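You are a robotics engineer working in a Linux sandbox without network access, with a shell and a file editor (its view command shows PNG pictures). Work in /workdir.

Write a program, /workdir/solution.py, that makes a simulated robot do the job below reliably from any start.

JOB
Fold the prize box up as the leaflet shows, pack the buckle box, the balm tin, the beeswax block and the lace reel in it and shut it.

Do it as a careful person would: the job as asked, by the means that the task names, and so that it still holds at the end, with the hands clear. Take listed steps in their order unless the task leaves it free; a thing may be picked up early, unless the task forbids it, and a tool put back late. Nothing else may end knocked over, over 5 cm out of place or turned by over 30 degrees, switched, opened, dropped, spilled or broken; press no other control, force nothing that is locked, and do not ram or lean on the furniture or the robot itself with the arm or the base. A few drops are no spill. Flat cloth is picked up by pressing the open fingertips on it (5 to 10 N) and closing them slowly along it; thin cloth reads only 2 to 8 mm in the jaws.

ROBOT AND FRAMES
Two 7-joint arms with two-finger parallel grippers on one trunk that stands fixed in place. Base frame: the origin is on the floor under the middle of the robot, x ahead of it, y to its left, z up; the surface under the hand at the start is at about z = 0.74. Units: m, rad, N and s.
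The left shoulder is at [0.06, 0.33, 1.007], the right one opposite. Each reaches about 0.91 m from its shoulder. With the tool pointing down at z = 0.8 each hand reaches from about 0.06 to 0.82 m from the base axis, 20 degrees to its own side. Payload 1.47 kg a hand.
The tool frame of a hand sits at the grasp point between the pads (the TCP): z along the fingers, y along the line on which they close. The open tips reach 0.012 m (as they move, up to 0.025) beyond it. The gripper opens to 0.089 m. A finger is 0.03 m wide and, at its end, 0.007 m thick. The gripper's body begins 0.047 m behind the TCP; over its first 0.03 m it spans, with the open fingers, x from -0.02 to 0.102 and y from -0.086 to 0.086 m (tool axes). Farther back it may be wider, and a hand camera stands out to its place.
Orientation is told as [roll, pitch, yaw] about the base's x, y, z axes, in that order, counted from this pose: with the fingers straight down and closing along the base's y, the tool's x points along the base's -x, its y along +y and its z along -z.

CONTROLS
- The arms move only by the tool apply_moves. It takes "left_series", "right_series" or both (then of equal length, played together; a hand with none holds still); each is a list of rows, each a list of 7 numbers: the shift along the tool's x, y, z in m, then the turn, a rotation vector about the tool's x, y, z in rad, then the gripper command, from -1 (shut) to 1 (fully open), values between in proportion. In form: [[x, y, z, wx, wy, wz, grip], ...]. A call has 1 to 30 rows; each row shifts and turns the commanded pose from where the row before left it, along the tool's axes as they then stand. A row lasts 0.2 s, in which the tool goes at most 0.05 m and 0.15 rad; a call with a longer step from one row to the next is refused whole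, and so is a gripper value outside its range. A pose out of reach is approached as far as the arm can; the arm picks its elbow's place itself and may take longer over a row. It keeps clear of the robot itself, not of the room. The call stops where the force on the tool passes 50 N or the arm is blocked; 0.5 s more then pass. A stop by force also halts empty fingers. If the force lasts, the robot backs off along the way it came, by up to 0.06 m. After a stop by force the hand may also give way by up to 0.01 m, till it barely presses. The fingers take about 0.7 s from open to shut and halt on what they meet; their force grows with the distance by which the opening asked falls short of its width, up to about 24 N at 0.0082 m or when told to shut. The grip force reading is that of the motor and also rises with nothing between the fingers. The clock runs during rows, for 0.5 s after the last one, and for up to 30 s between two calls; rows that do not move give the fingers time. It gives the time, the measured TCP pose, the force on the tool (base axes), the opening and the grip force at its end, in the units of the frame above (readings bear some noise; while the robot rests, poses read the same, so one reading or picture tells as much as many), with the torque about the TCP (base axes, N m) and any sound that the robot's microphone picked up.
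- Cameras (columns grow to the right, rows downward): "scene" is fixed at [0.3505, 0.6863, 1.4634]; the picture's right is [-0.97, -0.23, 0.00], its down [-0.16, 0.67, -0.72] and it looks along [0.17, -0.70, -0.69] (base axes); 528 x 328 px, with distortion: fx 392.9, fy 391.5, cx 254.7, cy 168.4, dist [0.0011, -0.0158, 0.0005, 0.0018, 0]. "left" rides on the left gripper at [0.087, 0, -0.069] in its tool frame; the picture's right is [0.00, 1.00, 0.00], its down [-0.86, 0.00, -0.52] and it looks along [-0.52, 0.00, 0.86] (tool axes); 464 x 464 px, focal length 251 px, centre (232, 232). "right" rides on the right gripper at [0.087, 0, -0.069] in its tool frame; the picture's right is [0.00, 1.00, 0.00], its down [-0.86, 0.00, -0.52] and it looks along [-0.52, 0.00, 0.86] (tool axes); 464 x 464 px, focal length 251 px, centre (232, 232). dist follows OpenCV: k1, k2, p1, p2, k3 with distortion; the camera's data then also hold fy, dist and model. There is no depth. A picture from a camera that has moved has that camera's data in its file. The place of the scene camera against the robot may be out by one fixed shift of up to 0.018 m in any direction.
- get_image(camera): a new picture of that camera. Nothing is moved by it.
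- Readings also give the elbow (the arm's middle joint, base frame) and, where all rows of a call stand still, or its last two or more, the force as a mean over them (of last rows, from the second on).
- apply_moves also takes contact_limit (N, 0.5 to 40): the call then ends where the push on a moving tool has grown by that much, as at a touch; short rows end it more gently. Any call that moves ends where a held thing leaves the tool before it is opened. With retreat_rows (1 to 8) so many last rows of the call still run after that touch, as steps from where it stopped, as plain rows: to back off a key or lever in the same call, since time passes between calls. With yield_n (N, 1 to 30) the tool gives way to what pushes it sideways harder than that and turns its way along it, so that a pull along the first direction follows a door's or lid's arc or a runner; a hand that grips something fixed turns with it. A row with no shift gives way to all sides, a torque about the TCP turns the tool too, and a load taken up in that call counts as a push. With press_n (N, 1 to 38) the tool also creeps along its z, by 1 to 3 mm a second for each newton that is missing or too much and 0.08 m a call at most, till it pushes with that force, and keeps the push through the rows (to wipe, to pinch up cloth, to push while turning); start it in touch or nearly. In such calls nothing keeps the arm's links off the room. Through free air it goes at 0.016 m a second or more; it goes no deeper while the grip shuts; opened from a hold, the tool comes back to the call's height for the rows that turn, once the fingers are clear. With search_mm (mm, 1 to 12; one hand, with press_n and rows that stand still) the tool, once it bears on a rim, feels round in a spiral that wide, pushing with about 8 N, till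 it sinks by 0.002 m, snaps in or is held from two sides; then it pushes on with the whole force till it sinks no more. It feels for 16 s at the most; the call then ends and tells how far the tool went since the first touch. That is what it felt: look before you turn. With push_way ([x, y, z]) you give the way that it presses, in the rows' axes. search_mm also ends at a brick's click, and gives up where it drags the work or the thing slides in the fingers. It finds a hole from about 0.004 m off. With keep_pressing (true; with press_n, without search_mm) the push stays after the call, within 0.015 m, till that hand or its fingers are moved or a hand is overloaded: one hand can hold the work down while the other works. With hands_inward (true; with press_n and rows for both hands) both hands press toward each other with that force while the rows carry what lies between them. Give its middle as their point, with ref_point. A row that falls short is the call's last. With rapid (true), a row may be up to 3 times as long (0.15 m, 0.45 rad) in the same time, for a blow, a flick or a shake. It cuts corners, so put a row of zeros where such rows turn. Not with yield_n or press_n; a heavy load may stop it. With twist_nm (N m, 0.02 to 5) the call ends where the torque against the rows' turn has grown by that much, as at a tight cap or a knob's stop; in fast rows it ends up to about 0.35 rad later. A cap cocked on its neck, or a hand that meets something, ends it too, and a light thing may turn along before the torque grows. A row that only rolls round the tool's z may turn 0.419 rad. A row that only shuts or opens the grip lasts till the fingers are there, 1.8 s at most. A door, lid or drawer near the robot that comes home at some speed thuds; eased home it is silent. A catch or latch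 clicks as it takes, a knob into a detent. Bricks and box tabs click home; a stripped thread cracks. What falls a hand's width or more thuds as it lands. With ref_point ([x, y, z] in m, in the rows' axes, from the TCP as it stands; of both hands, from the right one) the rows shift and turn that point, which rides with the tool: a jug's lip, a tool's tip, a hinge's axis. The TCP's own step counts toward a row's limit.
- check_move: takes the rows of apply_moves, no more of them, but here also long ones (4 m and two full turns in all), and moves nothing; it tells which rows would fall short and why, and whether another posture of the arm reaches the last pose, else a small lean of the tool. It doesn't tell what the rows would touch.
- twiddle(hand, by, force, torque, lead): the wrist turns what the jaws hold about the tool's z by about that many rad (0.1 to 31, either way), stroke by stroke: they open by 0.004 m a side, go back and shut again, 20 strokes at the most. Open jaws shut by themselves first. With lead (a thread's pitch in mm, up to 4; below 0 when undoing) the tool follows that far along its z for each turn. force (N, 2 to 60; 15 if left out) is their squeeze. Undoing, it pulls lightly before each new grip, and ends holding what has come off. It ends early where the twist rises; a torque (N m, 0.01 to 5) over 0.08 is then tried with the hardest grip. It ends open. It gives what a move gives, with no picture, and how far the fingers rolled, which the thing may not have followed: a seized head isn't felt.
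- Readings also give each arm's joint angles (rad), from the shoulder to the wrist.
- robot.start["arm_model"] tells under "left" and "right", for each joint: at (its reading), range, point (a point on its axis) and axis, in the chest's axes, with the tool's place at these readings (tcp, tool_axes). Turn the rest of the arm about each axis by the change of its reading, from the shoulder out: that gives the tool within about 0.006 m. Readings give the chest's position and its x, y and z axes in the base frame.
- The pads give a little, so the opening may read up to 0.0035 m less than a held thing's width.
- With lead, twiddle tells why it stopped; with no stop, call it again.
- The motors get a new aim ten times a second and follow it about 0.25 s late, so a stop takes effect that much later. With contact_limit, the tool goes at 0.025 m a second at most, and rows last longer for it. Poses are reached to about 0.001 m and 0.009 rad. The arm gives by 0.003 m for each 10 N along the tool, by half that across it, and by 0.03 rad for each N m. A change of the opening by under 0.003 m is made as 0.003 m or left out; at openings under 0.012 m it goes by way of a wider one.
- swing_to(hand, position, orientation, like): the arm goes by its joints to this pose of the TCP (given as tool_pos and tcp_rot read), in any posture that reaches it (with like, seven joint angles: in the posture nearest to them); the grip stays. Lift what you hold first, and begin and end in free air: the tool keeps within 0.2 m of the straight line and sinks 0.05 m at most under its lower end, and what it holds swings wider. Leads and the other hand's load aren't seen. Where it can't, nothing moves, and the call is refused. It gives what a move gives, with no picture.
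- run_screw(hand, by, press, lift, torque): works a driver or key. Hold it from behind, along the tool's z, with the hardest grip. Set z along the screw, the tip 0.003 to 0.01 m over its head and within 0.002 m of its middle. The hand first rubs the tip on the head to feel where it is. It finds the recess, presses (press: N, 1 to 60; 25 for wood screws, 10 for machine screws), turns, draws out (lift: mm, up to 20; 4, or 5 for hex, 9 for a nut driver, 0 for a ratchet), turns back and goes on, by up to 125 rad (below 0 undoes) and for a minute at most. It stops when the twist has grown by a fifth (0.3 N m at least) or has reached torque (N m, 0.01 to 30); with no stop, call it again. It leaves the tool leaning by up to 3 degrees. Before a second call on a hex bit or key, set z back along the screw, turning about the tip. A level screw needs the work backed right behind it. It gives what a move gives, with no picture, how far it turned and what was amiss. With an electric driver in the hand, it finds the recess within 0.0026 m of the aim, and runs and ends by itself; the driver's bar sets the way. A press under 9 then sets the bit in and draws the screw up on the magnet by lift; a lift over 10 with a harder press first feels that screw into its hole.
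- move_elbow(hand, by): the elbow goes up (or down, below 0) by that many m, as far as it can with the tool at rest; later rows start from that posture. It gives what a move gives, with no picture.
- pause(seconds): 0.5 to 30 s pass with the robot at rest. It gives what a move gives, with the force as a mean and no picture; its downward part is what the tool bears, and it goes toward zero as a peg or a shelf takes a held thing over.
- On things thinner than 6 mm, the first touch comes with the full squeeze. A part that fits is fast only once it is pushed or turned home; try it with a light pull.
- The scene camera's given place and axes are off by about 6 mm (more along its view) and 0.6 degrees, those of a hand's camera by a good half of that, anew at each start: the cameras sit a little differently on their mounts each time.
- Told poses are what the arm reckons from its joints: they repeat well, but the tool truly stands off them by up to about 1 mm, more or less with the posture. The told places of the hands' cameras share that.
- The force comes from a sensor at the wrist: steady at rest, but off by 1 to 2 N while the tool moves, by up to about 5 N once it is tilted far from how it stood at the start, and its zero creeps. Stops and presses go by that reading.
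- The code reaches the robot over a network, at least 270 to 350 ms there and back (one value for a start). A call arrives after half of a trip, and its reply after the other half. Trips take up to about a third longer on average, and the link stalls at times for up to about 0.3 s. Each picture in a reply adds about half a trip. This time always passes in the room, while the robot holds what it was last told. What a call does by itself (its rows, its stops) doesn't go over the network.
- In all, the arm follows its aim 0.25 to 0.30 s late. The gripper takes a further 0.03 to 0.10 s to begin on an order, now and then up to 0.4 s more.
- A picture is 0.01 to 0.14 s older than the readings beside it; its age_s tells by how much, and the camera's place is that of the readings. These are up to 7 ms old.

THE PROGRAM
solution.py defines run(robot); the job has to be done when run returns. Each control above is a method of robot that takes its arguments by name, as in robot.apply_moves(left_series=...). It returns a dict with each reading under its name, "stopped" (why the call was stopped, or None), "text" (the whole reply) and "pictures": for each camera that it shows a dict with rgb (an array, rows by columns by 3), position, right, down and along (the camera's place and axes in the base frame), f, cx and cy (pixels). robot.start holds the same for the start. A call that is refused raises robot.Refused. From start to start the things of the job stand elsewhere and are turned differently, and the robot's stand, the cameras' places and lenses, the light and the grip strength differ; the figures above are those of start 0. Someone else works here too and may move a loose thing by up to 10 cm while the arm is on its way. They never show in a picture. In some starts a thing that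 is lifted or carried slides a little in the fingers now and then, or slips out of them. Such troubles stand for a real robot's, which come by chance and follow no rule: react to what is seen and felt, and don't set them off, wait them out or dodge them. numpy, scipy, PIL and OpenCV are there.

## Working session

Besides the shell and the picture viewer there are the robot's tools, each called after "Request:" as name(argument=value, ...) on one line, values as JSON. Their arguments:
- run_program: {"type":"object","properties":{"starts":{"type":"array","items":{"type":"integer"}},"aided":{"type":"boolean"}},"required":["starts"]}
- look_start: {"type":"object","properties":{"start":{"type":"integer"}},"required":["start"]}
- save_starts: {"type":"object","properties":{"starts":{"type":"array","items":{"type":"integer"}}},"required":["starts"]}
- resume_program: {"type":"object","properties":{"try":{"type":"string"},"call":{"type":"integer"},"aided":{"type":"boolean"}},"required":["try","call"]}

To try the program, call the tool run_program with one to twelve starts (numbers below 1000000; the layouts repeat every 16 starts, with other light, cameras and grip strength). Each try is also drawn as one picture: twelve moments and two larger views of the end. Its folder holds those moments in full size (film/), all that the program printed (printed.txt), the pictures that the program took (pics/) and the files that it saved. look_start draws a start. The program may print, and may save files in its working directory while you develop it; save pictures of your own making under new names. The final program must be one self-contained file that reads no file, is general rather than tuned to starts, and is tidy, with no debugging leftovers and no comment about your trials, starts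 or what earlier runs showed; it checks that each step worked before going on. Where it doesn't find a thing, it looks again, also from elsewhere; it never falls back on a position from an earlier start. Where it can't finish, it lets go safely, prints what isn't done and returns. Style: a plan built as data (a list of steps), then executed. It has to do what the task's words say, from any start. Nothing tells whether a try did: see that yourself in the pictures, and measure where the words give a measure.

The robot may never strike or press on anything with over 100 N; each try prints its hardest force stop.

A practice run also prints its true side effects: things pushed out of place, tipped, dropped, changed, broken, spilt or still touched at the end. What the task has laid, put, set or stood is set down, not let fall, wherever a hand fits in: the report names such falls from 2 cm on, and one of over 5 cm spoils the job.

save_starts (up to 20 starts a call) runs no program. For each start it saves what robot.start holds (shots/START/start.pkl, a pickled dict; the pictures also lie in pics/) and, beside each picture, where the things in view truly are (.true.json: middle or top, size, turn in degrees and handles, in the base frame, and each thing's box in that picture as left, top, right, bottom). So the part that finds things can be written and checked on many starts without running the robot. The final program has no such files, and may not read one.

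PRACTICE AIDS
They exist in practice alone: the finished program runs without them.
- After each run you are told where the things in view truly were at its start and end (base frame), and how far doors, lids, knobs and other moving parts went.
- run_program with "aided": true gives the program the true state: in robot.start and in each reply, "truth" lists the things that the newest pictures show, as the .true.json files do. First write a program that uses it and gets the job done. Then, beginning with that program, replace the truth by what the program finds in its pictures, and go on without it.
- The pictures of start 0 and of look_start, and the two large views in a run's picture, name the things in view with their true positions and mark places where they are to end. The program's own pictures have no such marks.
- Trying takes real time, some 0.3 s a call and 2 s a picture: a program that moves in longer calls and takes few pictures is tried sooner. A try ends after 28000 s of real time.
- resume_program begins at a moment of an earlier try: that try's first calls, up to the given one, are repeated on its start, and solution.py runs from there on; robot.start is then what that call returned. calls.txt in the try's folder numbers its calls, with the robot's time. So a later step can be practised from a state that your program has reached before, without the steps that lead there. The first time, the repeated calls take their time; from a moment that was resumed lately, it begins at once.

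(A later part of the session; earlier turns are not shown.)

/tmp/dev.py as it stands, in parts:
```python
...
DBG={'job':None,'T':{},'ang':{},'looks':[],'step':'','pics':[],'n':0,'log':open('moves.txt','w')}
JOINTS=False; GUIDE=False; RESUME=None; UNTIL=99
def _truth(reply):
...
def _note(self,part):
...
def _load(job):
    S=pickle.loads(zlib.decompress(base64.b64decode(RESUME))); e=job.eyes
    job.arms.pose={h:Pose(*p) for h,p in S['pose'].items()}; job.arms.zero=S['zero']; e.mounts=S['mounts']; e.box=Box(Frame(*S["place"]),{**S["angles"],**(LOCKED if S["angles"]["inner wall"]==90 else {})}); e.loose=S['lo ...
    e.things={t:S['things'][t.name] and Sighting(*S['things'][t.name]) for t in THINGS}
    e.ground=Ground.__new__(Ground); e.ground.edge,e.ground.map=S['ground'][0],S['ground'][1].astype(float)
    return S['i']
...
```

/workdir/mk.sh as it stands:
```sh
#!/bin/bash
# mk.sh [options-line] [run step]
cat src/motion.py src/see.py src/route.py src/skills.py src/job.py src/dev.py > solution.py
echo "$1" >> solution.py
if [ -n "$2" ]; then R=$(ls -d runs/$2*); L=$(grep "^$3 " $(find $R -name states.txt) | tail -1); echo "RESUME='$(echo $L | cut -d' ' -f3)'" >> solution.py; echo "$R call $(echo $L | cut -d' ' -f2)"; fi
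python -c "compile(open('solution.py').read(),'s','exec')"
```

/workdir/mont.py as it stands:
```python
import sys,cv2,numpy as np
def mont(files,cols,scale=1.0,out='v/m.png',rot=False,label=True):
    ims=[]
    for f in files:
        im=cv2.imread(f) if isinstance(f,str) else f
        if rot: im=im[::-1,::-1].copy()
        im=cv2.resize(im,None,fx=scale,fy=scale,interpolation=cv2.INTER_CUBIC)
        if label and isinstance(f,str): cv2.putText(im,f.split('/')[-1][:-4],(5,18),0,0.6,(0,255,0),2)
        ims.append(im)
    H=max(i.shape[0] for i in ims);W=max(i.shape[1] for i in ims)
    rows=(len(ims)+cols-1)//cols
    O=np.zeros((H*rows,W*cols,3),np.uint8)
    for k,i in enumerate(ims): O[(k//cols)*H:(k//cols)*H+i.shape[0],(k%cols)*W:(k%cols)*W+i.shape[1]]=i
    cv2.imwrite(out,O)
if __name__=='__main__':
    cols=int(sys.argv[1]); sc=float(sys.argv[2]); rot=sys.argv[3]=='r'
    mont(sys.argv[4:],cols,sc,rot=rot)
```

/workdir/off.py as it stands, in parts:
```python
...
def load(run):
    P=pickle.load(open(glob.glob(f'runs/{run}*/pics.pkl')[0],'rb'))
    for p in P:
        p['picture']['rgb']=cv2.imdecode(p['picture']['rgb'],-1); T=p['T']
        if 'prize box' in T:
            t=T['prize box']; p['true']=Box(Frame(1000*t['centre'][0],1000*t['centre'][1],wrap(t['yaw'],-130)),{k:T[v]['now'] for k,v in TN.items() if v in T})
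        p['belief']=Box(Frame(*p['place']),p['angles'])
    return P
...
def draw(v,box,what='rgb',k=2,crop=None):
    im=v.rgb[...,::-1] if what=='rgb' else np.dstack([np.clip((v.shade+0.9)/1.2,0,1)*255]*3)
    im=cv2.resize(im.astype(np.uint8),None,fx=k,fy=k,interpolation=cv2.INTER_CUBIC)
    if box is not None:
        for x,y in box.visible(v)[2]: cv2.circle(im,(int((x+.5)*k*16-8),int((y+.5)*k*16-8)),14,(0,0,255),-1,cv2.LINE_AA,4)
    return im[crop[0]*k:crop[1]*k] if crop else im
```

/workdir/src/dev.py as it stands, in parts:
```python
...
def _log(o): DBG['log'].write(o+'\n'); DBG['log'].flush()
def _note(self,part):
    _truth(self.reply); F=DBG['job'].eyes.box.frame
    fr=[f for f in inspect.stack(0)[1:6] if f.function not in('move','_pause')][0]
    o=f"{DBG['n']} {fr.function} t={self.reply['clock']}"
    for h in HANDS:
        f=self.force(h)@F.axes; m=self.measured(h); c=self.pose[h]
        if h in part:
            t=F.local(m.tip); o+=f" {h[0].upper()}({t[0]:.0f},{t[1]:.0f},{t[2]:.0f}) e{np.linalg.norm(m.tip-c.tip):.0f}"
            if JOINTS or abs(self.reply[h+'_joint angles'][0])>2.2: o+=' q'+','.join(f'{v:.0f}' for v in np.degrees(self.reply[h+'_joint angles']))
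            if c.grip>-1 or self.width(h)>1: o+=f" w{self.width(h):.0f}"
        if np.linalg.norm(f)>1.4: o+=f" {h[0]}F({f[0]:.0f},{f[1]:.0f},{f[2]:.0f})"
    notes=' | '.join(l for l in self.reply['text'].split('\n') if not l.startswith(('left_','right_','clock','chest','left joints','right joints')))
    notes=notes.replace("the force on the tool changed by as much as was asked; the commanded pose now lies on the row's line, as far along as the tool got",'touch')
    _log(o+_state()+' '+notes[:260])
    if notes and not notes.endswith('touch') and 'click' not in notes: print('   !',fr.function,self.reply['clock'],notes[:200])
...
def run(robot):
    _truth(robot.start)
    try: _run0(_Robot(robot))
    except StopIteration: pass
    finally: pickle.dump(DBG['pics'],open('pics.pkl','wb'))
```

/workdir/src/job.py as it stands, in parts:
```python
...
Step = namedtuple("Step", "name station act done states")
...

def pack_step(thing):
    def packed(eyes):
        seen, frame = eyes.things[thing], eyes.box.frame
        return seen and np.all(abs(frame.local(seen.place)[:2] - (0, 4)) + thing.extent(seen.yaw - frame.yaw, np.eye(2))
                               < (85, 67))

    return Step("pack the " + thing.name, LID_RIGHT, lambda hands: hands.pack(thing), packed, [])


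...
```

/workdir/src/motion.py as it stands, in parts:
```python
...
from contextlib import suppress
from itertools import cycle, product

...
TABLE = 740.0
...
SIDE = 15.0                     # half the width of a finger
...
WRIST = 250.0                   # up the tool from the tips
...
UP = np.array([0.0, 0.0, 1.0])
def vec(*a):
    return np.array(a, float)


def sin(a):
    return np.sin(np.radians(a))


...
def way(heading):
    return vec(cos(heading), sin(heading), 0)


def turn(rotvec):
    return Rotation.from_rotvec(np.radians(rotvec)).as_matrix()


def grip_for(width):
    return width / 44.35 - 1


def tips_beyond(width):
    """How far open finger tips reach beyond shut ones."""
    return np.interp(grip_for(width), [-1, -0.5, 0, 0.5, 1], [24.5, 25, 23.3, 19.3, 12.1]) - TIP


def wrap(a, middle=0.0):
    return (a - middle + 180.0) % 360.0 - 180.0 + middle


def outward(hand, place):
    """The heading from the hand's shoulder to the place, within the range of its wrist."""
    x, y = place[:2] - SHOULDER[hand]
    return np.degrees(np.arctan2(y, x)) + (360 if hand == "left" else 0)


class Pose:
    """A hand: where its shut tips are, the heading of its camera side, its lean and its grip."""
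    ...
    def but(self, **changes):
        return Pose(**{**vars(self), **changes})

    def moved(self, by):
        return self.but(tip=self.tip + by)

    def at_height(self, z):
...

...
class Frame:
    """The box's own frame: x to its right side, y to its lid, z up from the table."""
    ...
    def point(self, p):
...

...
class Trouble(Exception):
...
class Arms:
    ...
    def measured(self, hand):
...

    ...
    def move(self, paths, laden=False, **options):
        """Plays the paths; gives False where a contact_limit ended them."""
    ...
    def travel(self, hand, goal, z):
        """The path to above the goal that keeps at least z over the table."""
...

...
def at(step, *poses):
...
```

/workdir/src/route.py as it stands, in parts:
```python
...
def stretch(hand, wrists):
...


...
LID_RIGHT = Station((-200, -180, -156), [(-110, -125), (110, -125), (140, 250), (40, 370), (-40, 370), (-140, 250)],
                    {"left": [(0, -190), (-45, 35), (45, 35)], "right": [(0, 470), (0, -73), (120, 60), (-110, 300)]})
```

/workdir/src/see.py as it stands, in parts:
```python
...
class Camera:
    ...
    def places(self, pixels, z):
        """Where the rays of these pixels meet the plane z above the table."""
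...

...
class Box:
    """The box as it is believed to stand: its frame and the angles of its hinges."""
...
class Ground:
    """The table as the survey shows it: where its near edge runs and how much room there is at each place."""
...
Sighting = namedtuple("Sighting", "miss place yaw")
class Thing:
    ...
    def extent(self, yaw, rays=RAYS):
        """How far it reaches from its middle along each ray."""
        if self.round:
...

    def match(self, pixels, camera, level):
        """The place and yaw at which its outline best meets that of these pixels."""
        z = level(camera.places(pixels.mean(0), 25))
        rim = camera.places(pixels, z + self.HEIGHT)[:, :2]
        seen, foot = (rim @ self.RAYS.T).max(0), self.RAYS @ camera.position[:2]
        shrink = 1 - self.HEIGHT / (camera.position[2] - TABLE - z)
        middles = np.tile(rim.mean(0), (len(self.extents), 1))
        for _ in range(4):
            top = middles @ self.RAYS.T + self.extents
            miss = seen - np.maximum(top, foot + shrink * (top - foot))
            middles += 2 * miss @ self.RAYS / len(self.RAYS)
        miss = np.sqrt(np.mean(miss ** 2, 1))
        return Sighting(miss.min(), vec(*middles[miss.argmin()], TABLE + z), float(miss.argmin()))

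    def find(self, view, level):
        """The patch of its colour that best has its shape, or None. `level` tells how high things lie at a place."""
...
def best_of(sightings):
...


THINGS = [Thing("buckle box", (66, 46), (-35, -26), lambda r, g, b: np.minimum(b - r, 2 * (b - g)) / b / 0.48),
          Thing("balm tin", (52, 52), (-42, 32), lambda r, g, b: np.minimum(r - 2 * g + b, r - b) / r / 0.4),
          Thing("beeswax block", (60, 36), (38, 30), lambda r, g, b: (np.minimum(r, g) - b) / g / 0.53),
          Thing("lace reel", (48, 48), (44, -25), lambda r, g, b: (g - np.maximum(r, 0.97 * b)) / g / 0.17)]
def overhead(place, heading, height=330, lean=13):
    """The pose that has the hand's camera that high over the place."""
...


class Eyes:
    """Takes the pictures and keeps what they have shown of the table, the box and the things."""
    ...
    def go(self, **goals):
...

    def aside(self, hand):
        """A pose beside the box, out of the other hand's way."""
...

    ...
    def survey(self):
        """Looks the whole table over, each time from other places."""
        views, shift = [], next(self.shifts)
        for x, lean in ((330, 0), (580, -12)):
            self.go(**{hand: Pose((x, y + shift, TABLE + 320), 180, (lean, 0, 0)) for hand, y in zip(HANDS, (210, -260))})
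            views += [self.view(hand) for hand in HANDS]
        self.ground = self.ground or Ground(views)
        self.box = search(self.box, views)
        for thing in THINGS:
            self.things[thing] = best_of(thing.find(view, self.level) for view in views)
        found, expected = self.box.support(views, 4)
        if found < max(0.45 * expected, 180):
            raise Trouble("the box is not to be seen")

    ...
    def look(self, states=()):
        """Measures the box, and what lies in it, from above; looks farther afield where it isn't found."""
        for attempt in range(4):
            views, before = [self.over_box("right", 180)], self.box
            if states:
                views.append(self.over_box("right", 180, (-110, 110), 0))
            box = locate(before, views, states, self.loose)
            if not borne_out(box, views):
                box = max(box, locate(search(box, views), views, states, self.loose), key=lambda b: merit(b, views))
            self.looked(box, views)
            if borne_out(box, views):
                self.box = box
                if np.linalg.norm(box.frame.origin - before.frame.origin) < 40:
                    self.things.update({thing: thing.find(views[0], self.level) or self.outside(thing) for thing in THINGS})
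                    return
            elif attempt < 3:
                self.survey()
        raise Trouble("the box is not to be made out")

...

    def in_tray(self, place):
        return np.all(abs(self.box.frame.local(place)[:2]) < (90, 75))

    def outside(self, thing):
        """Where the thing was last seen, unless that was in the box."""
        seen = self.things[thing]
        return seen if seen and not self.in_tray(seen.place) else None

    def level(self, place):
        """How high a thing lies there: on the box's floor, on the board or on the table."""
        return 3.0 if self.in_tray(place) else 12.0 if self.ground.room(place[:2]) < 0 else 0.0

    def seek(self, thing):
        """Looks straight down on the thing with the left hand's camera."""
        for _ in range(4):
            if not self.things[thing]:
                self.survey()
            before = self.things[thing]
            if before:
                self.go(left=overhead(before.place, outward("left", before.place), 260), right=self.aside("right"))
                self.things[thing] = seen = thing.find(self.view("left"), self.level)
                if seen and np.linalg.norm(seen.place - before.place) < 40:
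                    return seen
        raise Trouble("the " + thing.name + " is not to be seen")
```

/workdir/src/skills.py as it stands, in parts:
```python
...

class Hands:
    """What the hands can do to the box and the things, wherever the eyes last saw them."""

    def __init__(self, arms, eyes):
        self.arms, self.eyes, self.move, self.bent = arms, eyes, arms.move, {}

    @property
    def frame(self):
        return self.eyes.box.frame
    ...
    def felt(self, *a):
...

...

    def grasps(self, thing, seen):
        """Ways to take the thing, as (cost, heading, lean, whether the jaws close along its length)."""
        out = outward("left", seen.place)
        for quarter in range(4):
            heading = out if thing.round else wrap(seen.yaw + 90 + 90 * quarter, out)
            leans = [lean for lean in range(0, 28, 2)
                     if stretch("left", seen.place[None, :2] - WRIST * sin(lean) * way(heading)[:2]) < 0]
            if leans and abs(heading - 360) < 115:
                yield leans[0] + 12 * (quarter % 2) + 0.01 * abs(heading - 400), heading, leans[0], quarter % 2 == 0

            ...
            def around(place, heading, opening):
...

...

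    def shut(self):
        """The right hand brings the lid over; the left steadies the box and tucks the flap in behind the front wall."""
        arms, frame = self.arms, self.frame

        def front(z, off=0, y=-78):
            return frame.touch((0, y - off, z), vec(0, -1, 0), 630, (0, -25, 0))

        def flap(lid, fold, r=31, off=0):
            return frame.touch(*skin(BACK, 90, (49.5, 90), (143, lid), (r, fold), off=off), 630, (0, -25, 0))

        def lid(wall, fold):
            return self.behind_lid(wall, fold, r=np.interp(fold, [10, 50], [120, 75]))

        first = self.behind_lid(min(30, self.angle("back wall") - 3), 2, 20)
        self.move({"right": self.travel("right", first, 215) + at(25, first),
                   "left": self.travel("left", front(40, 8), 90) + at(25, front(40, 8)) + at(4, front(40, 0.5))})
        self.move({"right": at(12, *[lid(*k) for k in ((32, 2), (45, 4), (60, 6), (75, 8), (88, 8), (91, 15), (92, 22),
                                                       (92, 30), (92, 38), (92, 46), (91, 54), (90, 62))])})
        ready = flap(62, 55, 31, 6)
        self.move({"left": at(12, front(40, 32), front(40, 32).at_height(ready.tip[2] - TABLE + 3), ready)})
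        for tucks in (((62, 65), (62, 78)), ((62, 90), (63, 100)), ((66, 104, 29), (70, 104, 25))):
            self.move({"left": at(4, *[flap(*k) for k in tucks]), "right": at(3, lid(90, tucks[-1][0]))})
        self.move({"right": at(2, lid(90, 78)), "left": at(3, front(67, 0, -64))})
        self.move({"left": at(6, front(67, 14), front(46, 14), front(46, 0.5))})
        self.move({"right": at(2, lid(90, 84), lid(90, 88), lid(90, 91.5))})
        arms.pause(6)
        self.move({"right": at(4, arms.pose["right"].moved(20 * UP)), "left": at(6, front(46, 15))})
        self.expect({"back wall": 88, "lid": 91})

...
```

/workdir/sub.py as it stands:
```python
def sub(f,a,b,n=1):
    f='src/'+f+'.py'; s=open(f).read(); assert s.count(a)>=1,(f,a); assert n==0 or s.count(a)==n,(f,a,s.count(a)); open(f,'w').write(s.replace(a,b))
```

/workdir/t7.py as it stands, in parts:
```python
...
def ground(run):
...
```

View /workdir/v/m.png

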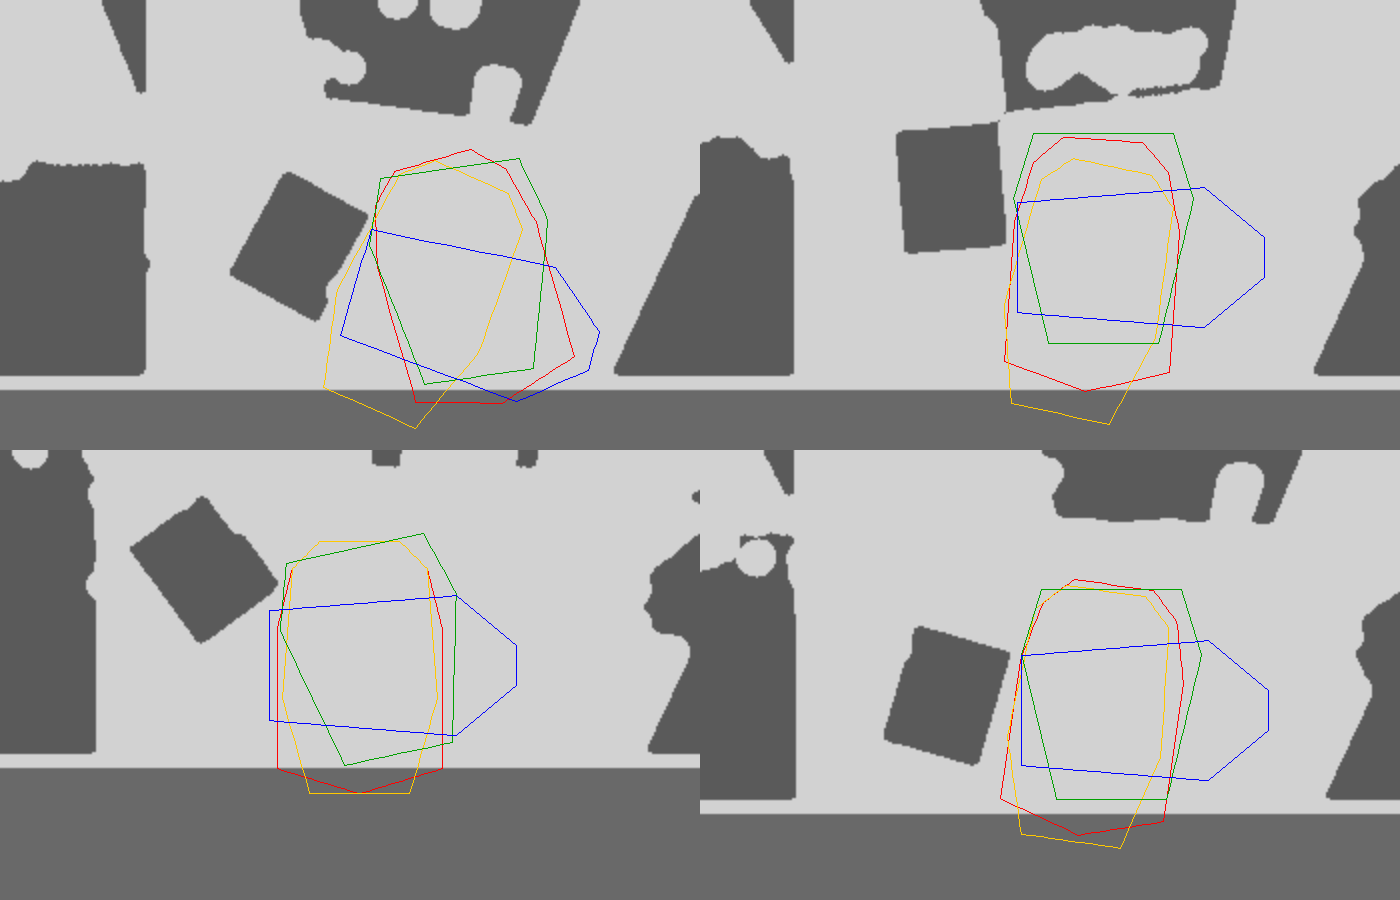

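```bash
cd /workdir && python - <<'E'
from sub import sub
def between(f,a,b,new):
    f='src/'+f+'.py'; s=open(f).read(); i=s.index(a); j=s.index(b,i) if b else len(s); open(f,'w').write(s[:i]+new+s[j:])
open('sub.py','a').write('''def between(f,a,b,new):
    f='src/'+f+'.py'; s=open(f).read(); i=s.index(a); j=s.index(b,i) if b else len(s); open(f,'w').write(s[:i]+new+s[j:])
''')
sub('see','''    def match(self, pixels, camera, level):''','''    def body(self, yaw):
        """Points all over it, from its middle."""
        points = self.RAYS if self.round else np.array(list(product(np.linspace(-1, 1, 5), repeat=2)))
        return (points * self.size / 2) @ turn(UP * yaw)[:, :2].T

    def match(self, pixels, camera, level):''')
sub('see','''                    self.things.update({thing: thing.find(views[0], self.level) or self.outside(thing) for thing in THINGS})''',
'''                    self.things.update({thing: self.spot(thing, views[:1]) or self.things[thing] for thing in THINGS})''')
sub('see','''            self.things[thing] = best_of(thing.find(view, self.level) for view in views)''',
'''            self.things[thing] = self.spot(thing, views)''')
between('see','    def in_tray(self, place):',None,'''    def in_tray(self, place):
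        return np.all(abs(self.box.frame.local(place)[:2]) < (90, 75))

    def level(self, place, lift=0):
        """How high a thing lies there: on the box's floor, on the board or on the table."""
        return max(0, lift + (3 if self.in_tray(place) else 12 if self.ground.room(place[:2]) < 0 else 0))

    def spot(self, thing, views, lifts=(0, 20)):
        """The best sighting of the thing, lying on the ground or else on something."""
        sightings = (best_of(thing.find(view, partial(self.level, lift=lift)) for view in views) for lift in lifts)
        return next(filter(None, sightings), None)

    def seek(self, thing):
        """Looks straight down on the thing with the left hand's camera, and gives that picture."""
        for _ in range(4):
            if not self.things[thing]:
                self.survey()
            before = self.things[thing]
            if before:
                self.go(left=overhead(before.place, outward("left", before.place), 260), right=self.aside("right"))
                view = self.view("left")
                self.things[thing] = seen = self.spot(thing, [view])
                if seen and np.linalg.norm(seen.place - before.place) < 40:
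                    return view
        raise Trouble("the " + thing.name + " is not to be seen")

    def pinpoint(self, thing, views):
        """The sighting from above, at the height at which a slanting picture agrees with it; or None."""
        agreed = []
        for lift in (0, -12, 8, 16, 24, 32):
            above, aslant = (self.spot(thing, [view], [lift]) for view in views)
            if above and aslant:
                agreed.append(above._replace(miss=np.linalg.norm(above.place - aslant.place) + 3 * bool(lift)))
        return best_of(seen for seen in agreed if seen.miss < 8)

    def from_walls(self, places):
        """How far these places are from the tray's walls and its open lid."""
        local = self.box.frame.local(places)[..., :2]
        return np.maximum(((89, 69) - abs(local - (0, 2))).min(-1), (abs(local - (0, 82)) - (94, 161)).max(-1))

    def from_others(self, places, thing):
        """How far these places are from the other things."""
        gaps = [((places - seen.place)[..., :2] @ other.RAYS.T - other.extent(seen.yaw)).max(-1)
                for other, seen in self.things.items() if seen and other is not thing]
        return np.min([np.full(places.shape[:-1], 99.0), *gaps], 0)

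    def packed(self, thing):
        """Whether the thing lies in its own quarter of the tray, and not on another one."""
        seen, frame = self.things[thing], self.box.frame
        if not seen:
            return False
        body = seen.place + thing.body(seen.yaw)
        return (np.all(abs(frame.local(body)[:, :2] - thing.spot) < thing.size / 2 + 13)
                and self.from_others(body, thing).min() > -5)
''')
sub('motion','from itertools','from functools import partial\nfrom itertools')
between('job','def pack_step','PLAN =','''def pack_step(thing):
    return Step("pack the " + thing.name, LID_RIGHT, lambda hands: hands.pack(thing), lambda eyes: eyes.packed(thing), [])


''')
sub('skills','''class Hands:''','''def around(place, heading, lean, width, opening):
    """Fingers that far open round a thing of that width which lies at the place."""
    return Frame(*place[:2], 0).pose(UP * (place[2] - TABLE + 4 + SIDE * sin(lean)), heading, -lean * way(heading),
                                     grip_for(opening), by=(0, 0, tips_beyond(width)))


class Hands:''')
between('skills','    def grasps(self','    def shut(self','''    def finger_room(self, thing, places, heading, opening):
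        """The room that is left round the fingers when they stand that far open at these places."""
        fingers = places[..., None, :] + [side * (opening / 2 + 5) * way(heading + 90) + along * way(heading)
                                          for side in (-1, 1) for along in (-10, 0, 10)]
        return np.minimum(self.eyes.from_walls(fingers), self.eyes.from_others(fingers, thing)).min(-1) - 6

    def grasp(self, thing):
        """The best way to take the thing: the hand's heading and lean, the width that it grips and its opening."""
        seen, ways = self.eyes.things[thing], []
        out = outward("left", seen.place)
        for angle, lean, spare in product(range(0, 360, 15 if thing.round else 90), range(0, 28, 2), (24, 16, 8)):
            heading, across = wrap(seen.yaw + 90 + angle, out), not thing.round and angle % 180 > 0
            width, wrist = thing.size[int(across)], seen.place - WRIST * sin(lean) * way(heading)
            opening = min(88, width + spare)
            if abs(heading - 360) < 115 and abs(heading - out) < 150 and stretch("left", wrist[None, :2]) < 0:
                cramped = max(0, 3 - self.finger_room(thing, seen.place, heading, opening))
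                ways.append((lean + 12 * across + 5 * cramped - 0.5 * spare + 0.02 * abs(heading - 400),
                             heading, lean, width, opening))
        if not ways:
            raise Trouble("the " + thing.name + " is out of reach")
        return min(ways)[1:]

    def pick(self, thing):
        """Takes the thing between the left fingers; gives their lean and its width."""
        arms, eyes = self.arms, self.eyes
        for _ in range(3):
            above = eyes.seek(thing)
            heading, lean, width, opening = self.grasp(thing)
            self.move({"left": self.travel("left", around(eyes.things[thing].place, heading, lean, width, 88), 80)})
            seen = eyes.pinpoint(thing, (above, eyes.view("left")))
            self.felt(*(seen.miss, seen.place[2] - TABLE, heading, lean, opening) if seen else (99,))
            if seen:
                break
        else:
            raise Trouble("the " + thing.name + " is not where it was seen")
        pose = around(seen.place, heading, lean, width, opening)
        self.move({"left": self.travel("left", pose, 70) + at(15, pose.moved(30 * UP))})
        if not self.move({"left": at(5, pose)}, contact_limit=6) and arms.pose["left"].tip[2] > pose.tip[2] + 10:
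            raise Trouble("the fingers met something on their way down")
        pose = arms.pose["left"].but(grip=grip_for(width - 10))
        self.move({"left": at(5, pose.but(grip=grip_for(width + 5)), pose, pose, pose)})
        if eyes.in_tray(seen.place):
            eyes.things[thing] = None
        if abs(arms.width("left") - width) > 5:
            raise Trouble("the " + thing.name + " is not between the fingers")
        return lean, width

    def free_spot(self, thing, heading, opening):
        """The thing's spot in the tray, shifted a little if it or the fingers lack room there."""
        shifts = np.array(list(product(range(-8, 9), range(-8, 9), [0])))
        spots = self.frame.point(shifts + (*thing.spot, 3))
        body = spots[:, None] + thing.body(self.frame.yaw)
        room = np.min([self.eyes.from_walls(body).min(1) - 7, self.eyes.from_others(body, thing).min(1),
                       self.finger_room(thing, spots, heading, opening)], 0)
        return spots[(np.minimum(room, 4) - 0.1 * np.linalg.norm(shifts, axis=1)).argmax()]

    def pack(self, thing):
        """Carries the thing to its spot, lowers it till it bears and lets it go."""
        lean, width = self.pick(thing)
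        heading = self.frame.yaw + (540 if width < thing.size[0] else 450 if lean else 630)
        pose = around(self.free_spot(thing, heading, width + 7), heading, lean, width, width - 10)
        self.move({"left": self.travel("left", pose, 72) + at(15, pose.moved(30 * UP))}, laden=True)
        for _ in range(2):
            if self.arms.measured("left").tip[2] > pose.tip[2] + 5:
                self.move({"left": at(4, pose.moved(-8 * UP))}, laden=True, contact_limit=3)
        pose = self.arms.pose["left"].but(grip=grip_for(width + 7))
        self.move({"left": at(3, pose, pose, pose) + at(20, pose.at_height(90))})

''')
# dev: record poses
sub('dev','''def _note(self,part):
''','''def _note(self,part):
    DBG.setdefault('poses',[]).extend((DBG['step'],h,DBG['job'].eyes.box.frame.place,p.tip,p.axes,p.heading) for h in part if part[h] for p in part[h])
''')
sub('dev',"""finally: pickle.dump(DBG['pics'],open('pics.pkl','wb'))""","""finally: pickle.dump(DBG['pics'],open('pics.pkl','wb')); pickle.dump(DBG.get('poses'),open('poses.pkl','wb'))""")
E
cat > t8.py <<'E'
exec(open('off.py').read())
import zlib,base64,types
run=sys.argv[1]; P=load(run)
S=pickle.loads(zlib.decompress(base64.b64decode(open(glob.glob(f'runs/{run}*/states.txt')[0]).readlines()[-1].split()[2])))
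e=Eyes(None); e.box=Box(Frame(*S['place']),S['angles']); e.ground=Ground.__new__(Ground); e.ground.edge,e.ground.map=S['ground'][0],S['ground'][1].astype(float)
e.things={t:S['things'][t.name] and Sighting(*S['things'][t.name]) for t in THINGS}
h=Hands(types.SimpleNamespace(move=None),e)
for a,b in zip(P,P[1:]):
    if 'seek' in a['by'][:3] and 'survey' not in a['by'] and 'seek' not in b['by'] and b['by'][1] in('pack','pick'):
        th=[t for t in THINGS if a['step'].endswith(t.name)][0]; t0=time.time()
        s=e.pinpoint(th,(view(a),view(b))); T=b['T'].get(th.name)
        e.things[th]=s or e.things[th]
        print(a['n'],th.name,s and (s.miss.round(1),s.place,s.yaw),T and (1000*vec(*T['centre'])-(0,0,10),T['yaw'],T['tilt']),np.array(h.grasp(th)),round(time.time()-t0,1),e.packed(th),e.box.frame.local(h.free_spot(th,e.box.frame.yaw+630,th.size[0]+7)))
E
python t8.py 054_start25; python t8.py 052_start19
```

```text
321 buckle box (np.float64(0.6), array([743.9, 161.6, 752. ]), 126.0) (array([742., 161., 752.]), 126.0, 0) [396.   4.  66.  88.] 0.1 False [-35. -26.   3.]
337 buckle box (np.float64(1.4), array([687.1,  83.5, 740. ]), 140.0) (array([686.,  84., 747.]), 140.0, 14) [410.   0.  66.  88.] 0.1 False [-35. -26.   3.]
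351 buckle box (np.float64(1.3), array([682.2,  74.3, 740. ]), 138.0) (array([680.,  75., 740.]), 139.0, 0) [408.   0.  66.  88.] 0.1 False [-35. -26.   3.]
364 balm tin (np.float64(0.4), array([832.6, 226.3, 752. ]), 0.0) (array([831., 226., 752.]), 126.0, 0) [360.  20.  52.  76.] 0.1 False [-42.  32.   3.]
395 balm tin None (array([ 569., -105.,  777.]), -140.0, 40) [360.  20.  52.  76.] 0.1 False [-42.  32.   3.]
399 balm tin None (array([ 569., -105.,  777.]), -140.0, 40) [360.  20.  52.  76.] 0.1 False [-42.  32.   3.]
403 balm tin None (array([ 569., -105.,  777.]), -140.0, 40) [360.  20.  52.  76.] 0.1 False [-42.  32.   3.]
415 balm tin None (array([ 569., -105.,  777.]), -140.0, 40) [360.  20.  52.  76.] 0.1 False [-42.  32.   3.]
419 balm tin None (array([ 569., -105.,  777.]), -140.0, 40) [360.  20.  52.  76.] 0.1 False [-42.  32.   3.]
423 balm tin None (array([ 569., -105.,  777.]), -140.0, 40) [360.  20.  52.  76.] 0.1 False [-42.  32.   3.]
290 buckle box (np.float64(1.0), array([661.3, 114.3, 752. ]), 1.0) (array([661., 116., 752.]), -180.0, 0) [451.   0.  66.  88.] 0.1 False [-35. -26.   3.]
302 balm tin (np.float64(1.5), array([661.3, 224.2, 752. ]), 0.0) (array([661., 226., 752.]), -180.0, 0) [405.   0.  52.  76.] 0.3 False [-42.  32.   3.]
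315 beeswax block (np.float64(2.5), array([560.9, 223.8, 752. ]), 0.0) (array([561., 226., 751.]), -180.0, 0) [450.   0.  60.  84.] 0.2 False [38. 30.  3.]
327 lace reel None (array([544., 192., 752.]), -179.0, 0) [405.   0.  48.  64.] 0.2 True [ 44. -25.   3.]
331 lace reel (np.float64(1.3), array([543.8, 190.4, 752. ]), 0.0) (array([544., 192., 752.]), -179.0, 0) [405.   0.  48.  72.] 0.3 False [ 44. -25.   3.]
```

```bash
cd /workdir && cat >> t8.py <<'E'
ims=[]
for p in P:
    if p['n'] in (393,395,397):
        v=view(p); ims.append(draw(v,None,'rgb',1))
        for lift in (0,16,24,32,40): s=e.spot(THINGS[1],[v],[lift]); print(p['n'],lift,s and (s.miss.round(1),s.place))
mont(ims,3,1)
E
python t8.py 054_start25 | tail -15
```

```text
393 0 (np.float64(1.6), array([575.4, -97.7, 743. ]))
393 16 (np.float64(0.9), array([ 571.5, -101.7,  759. ]))
393 24 (np.float64(0.9), array([ 569.8, -103.7,  767. ]))
393 32 (np.float64(1.2), array([ 567.8, -105.7,  775. ]))
393 40 (np.float64(1.8), array([ 565.8, -107.6,  783. ]))
395 0 (np.float64(2.4), array([ 567.6, -106.5,  743. ]))
395 16 (np.float64(1.8), array([ 568.3, -106. ,  759. ]))
395 24 (np.float64(1.9), array([ 568.6, -105.7,  767. ]))
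395 32 (np.float64(2.3), array([ 568.9, -105.5,  775. ]))
395 40 (np.float64(3.0), array([ 569.2, -105.2,  783. ]))
397 0 None
397 16 None
397 24 None
397 32 None
397 40 None
```

View /workdir/v/m.png

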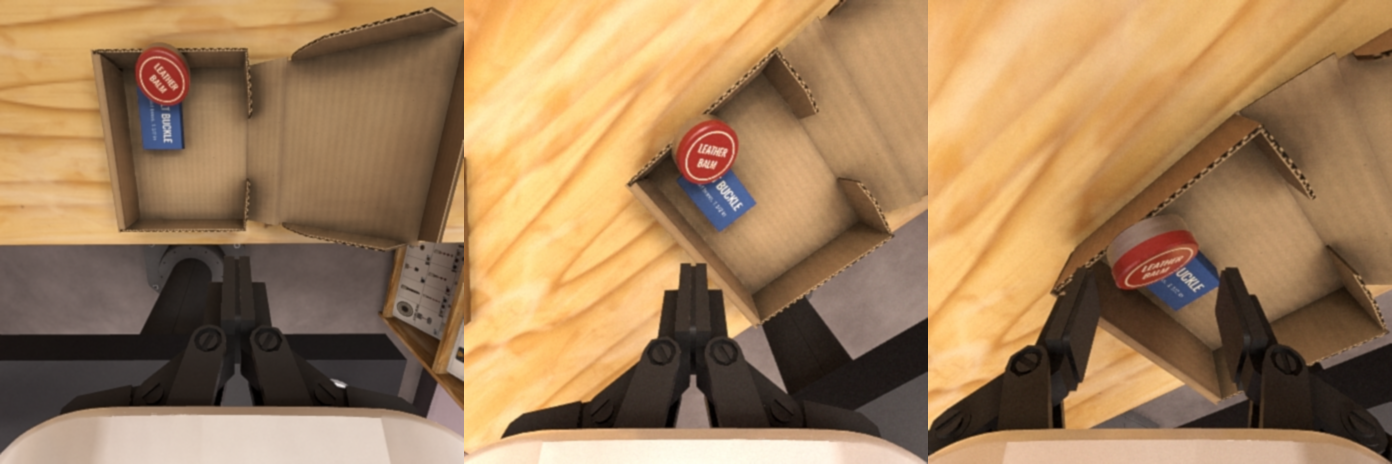

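```bash
cd /workdir && python - <<'E'
from sub import *
between('skills','''        for _ in range(3):
            above = eyes.seek''','''        if not self.move({"left": at(5, pose)}''','''        for height in (80, 150, 150):
            above = eyes.seek(thing)
            heading, lean, width, _ = self.grasp(thing, eyes.things[thing])
            self.move({"left": self.travel("left", around(eyes.things[thing].place, heading, lean, width, 88), height)})
            seen = eyes.pinpoint(thing, (above, eyes.view("left")))
            self.felt(*(seen.miss, seen.place[2] - TABLE, *self.grasp(thing, seen)) if seen else (99,))
            if seen:
                break
        else:
            raise Trouble("the " + thing.name + " is not where it was seen")
        heading, lean, width, opening = self.grasp(thing, seen)
        pose = around(seen.place, heading, lean, width, opening)
        self.move({"left": self.travel("left", pose, 80) + at(15, pose.moved(30 * UP))})
''')
sub('skills','def grasp(self, thing):','def grasp(self, thing, seen):')
sub('skills','''        seen, ways = self.eyes.things[thing], []
        out = outward("left", seen.place)
''','''        out, ways = outward("left", seen.place), []
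''')
sub('skills','self.travel("left", pose, 72) + at(15, pose.moved(30 * UP))}, laden','self.travel("left", pose, 80) + at(15, pose.moved(30 * UP))}, laden')
sub('see','''        gaps = [((places - seen.place)[..., :2] @ other.RAYS.T - other.extent(seen.yaw)).max(-1)
                for other, seen in self.things.items() if seen and other is not thing]
''','''        gaps = [other.distance(places - seen.place, seen.yaw) for other, seen in self.things.items()
                if seen and other is not thing]
''')
sub('see','''    def body(self, yaw):''','''    def distance(self, offsets, yaw):
        """How far these offsets from the middle of its foot lie beside it, or else over its middle."""
        return np.maximum((offsets[..., :2] @ self.RAYS.T - self.extent(yaw)).max(-1), offsets[..., 2] - self.HEIGHT / 2)

    def body(self, yaw):''')
sub('see','(0, -12, 8, 16, 24, 32)','(0, -12, 8, 16, 24, 32, 40)')
sub('dev',"JOINTS=False;","KEEP=True; JOINTS=False;")
sub('dev',"job.arms.pose={h:Pose(*p) for h,p in S['pose'].items()};","job.arms.pose={h:Pose(*p) for h,p in S['pose'].items()} if KEEP else job.arms.pose;")
E
bash mk.sh "KEEP=False" 054_start25 12; grep -n "^39[1-3]" runs/054_start25/calls.txt | cut -c1-120
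```

```text
runs/054_start25 call 362
391:391 924.5 s apply_moves
392:392 927.9 s apply_moves
393:393 928.2 s get_image
```

Request:
resume_program(try="054_start25", call=392, aided=true)

```text
start 25: the program ran to its end; ended at 1419 s after 224 calls; force stops 0; side effects: pz balm was dropped, not set down; balm tin was let fall 5 cm into its place; picture: runs/056_start25/film.png
truly, at the start (base frame, m): prize box middle [0.541, -0.157, 0.741], turned 159.0 degrees; buckle box middle [0.742, 0.161, 0.762], turned 126.0 degrees; prize box inside top [0.541, -0.159, 0.743], turned 159.0 degrees; balm tin middle [0.831, 0.226, 0.762], turned 126.0 degrees; beeswax block middle [0.772, 0.307, 0.761], turned 126.0 degrees; lace reel middle [0.683, 0.242, 0.762], turned 126.0 degrees; prize box right side middle [0.432, -0.117, 0.741], turned to 0.0 degrees (shut 90.0, open 0.0); prize box right back ear middle [0.397, -0.211, 0.741], turned to 0.0 degrees (shut 90.0, open 0.0); prize box back wall middle [0.505, -0.252, 0.741], turned to -0.0 degrees (shut 90.0, open 0.0); prize box right front ear middle [0.469, -0.021, 0.741], turned to -0.0 degrees (shut 90.0, open 0.0); prize box right lid wing middle [0.372, -0.308, 0.741], turned to 0.0 degrees (shut 90.0, open 0.0); prize box front wall middle [0.577, -0.063, 0.741], turned to -0.0 degrees (shut 90.0, open 0.0); prize box lid middle [0.472, -0.342, 0.741], turned to -0.0 degrees (shut 90.0, open 0.0); prize box wall top middle [0.587, -0.037, 0.741], turned to -0.0 degrees (shut 90.0, open 0.0); prize box left side middle [0.65, -0.198, 0.741], turned to 0.0 degrees (shut 90.0, open 0.0); prize box left back ear middle [0.614, -0.293, 0.741], turned to 0.0 degrees (shut 90.0, open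 0.0)
truly, at the end (base frame, m): prize box middle [0.494, -0.114, 0.741], turned 180.0 degrees; buckle box middle [0.528, -0.09, 0.753], turned 180.0 degrees; prize box inside top [0.494, -0.116, 0.743], turned 180.0 degrees; balm tin middle [0.573, -0.113, 0.786], turned -108.0 degrees; beeswax block middle [0.772, 0.307, 0.761], turned 126.0 degrees; lace reel middle [0.683, 0.242, 0.762], turned 126.0 degrees; prize box lid flap middle [0.493, -0.34, 0.872], turned to 73.6 degrees (shut 90.0, open 0.0); prize box lid middle [0.493, -0.289, 0.812], turned to -0.4 degrees (shut 90.0, open 0.0); prize box right lid wing middle [0.408, -0.28, 0.829], turned to 94.1 degrees (shut 90.0, open 0.0); prize box left lid wing middle [0.58, -0.281, 0.829], turned to 91.4 degrees (shut 90.0, open 0.0); prize box wall top middle [0.494, -0.041, 0.791], turned to 88.3 degrees (shut 90.0, open 0.0); prize box back wall middle [0.493, -0.211, 0.756], turned to 35.9 degrees (shut 90.0, open 0.0); prize box front wall middle [0.494, -0.037, 0.766], turned to 89.4 degrees (shut 90.0, open 0.0); prize box inner wall middle [0.494, -0.044, 0.767], turned to 90.9 degrees (shut 90.0, open 0.0); prize box right back ear middle [0.429, -0.189, 0.766], turned to 85.8 degrees (shut 90.0, open 0.0); prize box left back ear middle [0.558, -0.19, 0.766], turned to 84.4 degrees (shut 90.0, open 0.0)
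truly, parts that move: prize box right side turns from 90 (shut) to 0 (open) degrees: 0 at the start, 0 to 90.1 on the way, 90.1 at the end; prize box right back ear turns from 90 (shut) to 0 (open) degrees: 0 at the start, 0 to 85.8 on the way, 85.8 at the end; prize box back wall turns from 90 (shut) to 0 (open) degrees: -0 at the start, -0 to 36.1 on the way, 35.9 at the end; prize box right front ear turns from 90 (shut) to 0 (open) degrees: -0 at the start, -0 to -0 on the way, -0 at the end; prize box right lid wing turns from 90 (shut) to 0 (open) degrees: 0 at the start, 0 to 94.1 on the way, 94.1 at the end; prize box front wall turns from 90 (shut) to 0 (open) degrees: -0 at the start, -0 to 89.4 on the way, 89.4 at the end; prize box lid turns from 90 (shut) to 0 (open) degrees: -0 at the start, -0.4 to -0 on the way, -0.4 at the end; prize box wall top turns from 90 (shut) to 0 (open) degrees: -0 at the start, -0 to 88.3 on the way, 88.3 at the end
pack the balm tin: the balm tin is not where it was seen
   ! pack 1021.5 stopped in row 6 (left hand): the held thing left the tool; the commanded pose is now the measured one
pack the balm tin: stopped in row 6 (left hand): the held thing left the tool; the commanded pose is now the measured one
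pack the balm tin: the balm tin is not to be seen
pack the balm tin: the balm tin is not to be seen
pack the balm tin: the balm tin is not to be seen
pack the balm tin: the balm tin is not to be seen
Not done: pack the balm tin; pack the beeswax block; pack the lace reel; shut the lid
```

```bash
cd /workdir; cut -c1-170 runs/056_start25/moves.txt | grep -v " go \| unwind\|withdraw" | head -40
```

```text
[12] pack the balm tin (call 362) q43,-5,-25,123,-3,62,98 q12,-24,12,140,-1,50,24
373 pick t=956.4 L(-70,-8,80) e0 w88 box(-1,-1) -0/0 
    felt 99.0
377 pick t=966.3 L(-72,-11,149) e1 w88 box(-1,-1) -0/0 
    felt 99.0
381 pick t=975.4 L(-71,-10,150) e0 w88 box(-1,-1) -0/0 
    felt 99.0
383 let_go t=977.6 L(-71,-10,150) e1 w88 R(18,310,200) e0 box(-1,-1) -0/0 
  look 389 t=991 [ 498. -116. -180.] s=0.97/1011 err(-0.2,0.9,-0.1) RBE=86/86 LBE=82/84 BW=36/36 FL=74/74 RW=94/94 LW=91/91
392 pick t=1001.2 L(-71,-10,81) e1 w88 box(0,-1) 0/0 
    felt 99.0
396 pick t=1011.7 L(-70,-10,150) e1 w88 box(0,-1) 0/0 
    felt 7.6 27.0 435.0 0.0 52.0 76.0
398 pick t=1014.5 L(-71,-10,59) e1 w76 box(0,-1) 0/0 
399 pick t=1016.7 L(-70,-10,28) e0 w76 box(0,-1) 0/0 
400 pick t=1019.4 L(-71,-10,29) e1 w51 lF(0,-0,2) box(3,-2) 0/0 
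401 pack t=1021.5 L(-42,32,62) e28 w43 box(4,-2) 0/0 stopped in row 6 (left hand): the held thing left the tool; the commanded pose is now the measured one
402 let_go t=1023.6 L(-41,32,90) e0 w43 R(18,310,200) e0 box(4,-2) 0/0 
  look 407 t=1033 [ 494. -115. -180.] s=0.95/998 err(-0.2,1.4,-0.2)
448 let_go t=1119.8 L(-58,-45,150) e1 R(14,310,200) e0 box(-1,-1) -0/0 
  look 453 t=1130 [ 494. -115. -180.] s=0.96/1008 err(-0.3,1.2,-0.1)
493 let_go t=1216.0 L(-57,-60,149) e0 R(14,310,200) e0 box(-1,-1) -0/0 
  look 498 t=1225 [ 494. -115. -180.] s=0.96/996 err(-0.1,1.2,-0.2)
536 let_go t=1309.2 L(-56,-55,149) e0 R(13,310,201) e0 box(-1,-1) 0/0 
  look 541 t=1320 [ 494. -115. -180.] s=0.96/989 err(-0.1,1.3,-0.2)
579 let_go t=1406.4 L(-59,-45,150) e1 R(14,309,200) e0 box(-0,-1) -0/0 
583 let_go t=1414.6 L(13,-311,200) e0 R(14,309,200) e0 box(-0,-1) -0/0 
```

```bash
cd /workdir && cat > t9.py <<'E'
exec(open('off.py').read())
P=load(sys.argv[1]); ims=[]; k=0
for p in P:
    if 'survey' in p['by'][:3]: continue
    T=p['T'].get(sys.argv[2]); print(p['n'],p['by'][1],T and (T['centre'],T['tilt']))
    ims.append(draw(view(p),None,'rgb',1)[:330])
    if len(ims)==int(sys.argv[3]): break
mont(ims,4,0.8)
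E
python t9.py 056_start25 "balm tin" 16
```

```text
364 seek ([0.569, -0.105, 0.787], 40)
372 seek ([0.569, -0.105, 0.787], 40)
374 pick ([0.569, -0.105, 0.787], 40)
376 seek ([0.569, -0.105, 0.787], 40)
378 pick ([0.569, -0.105, 0.787], 40)
380 seek ([0.569, -0.105, 0.787], 40)
382 pick ([0.569, -0.105, 0.787], 40)
389 over_box ([0.569, -0.105, 0.787], 40)
391 seek ([0.569, -0.105, 0.787], 40)
393 pick ([0.569, -0.105, 0.787], 40)
395 seek ([0.569, -0.105, 0.787], 40)
397 pick ([0.569, -0.105, 0.787], 40)
407 over_box ([0.573, -0.113, 0.786], 72)
419 seek ([0.573, -0.113, 0.786], 72)
430 seek ([0.573, -0.113, 0.786], 72)
438 seek ([0.573, -0.113, 0.786], 72)
```

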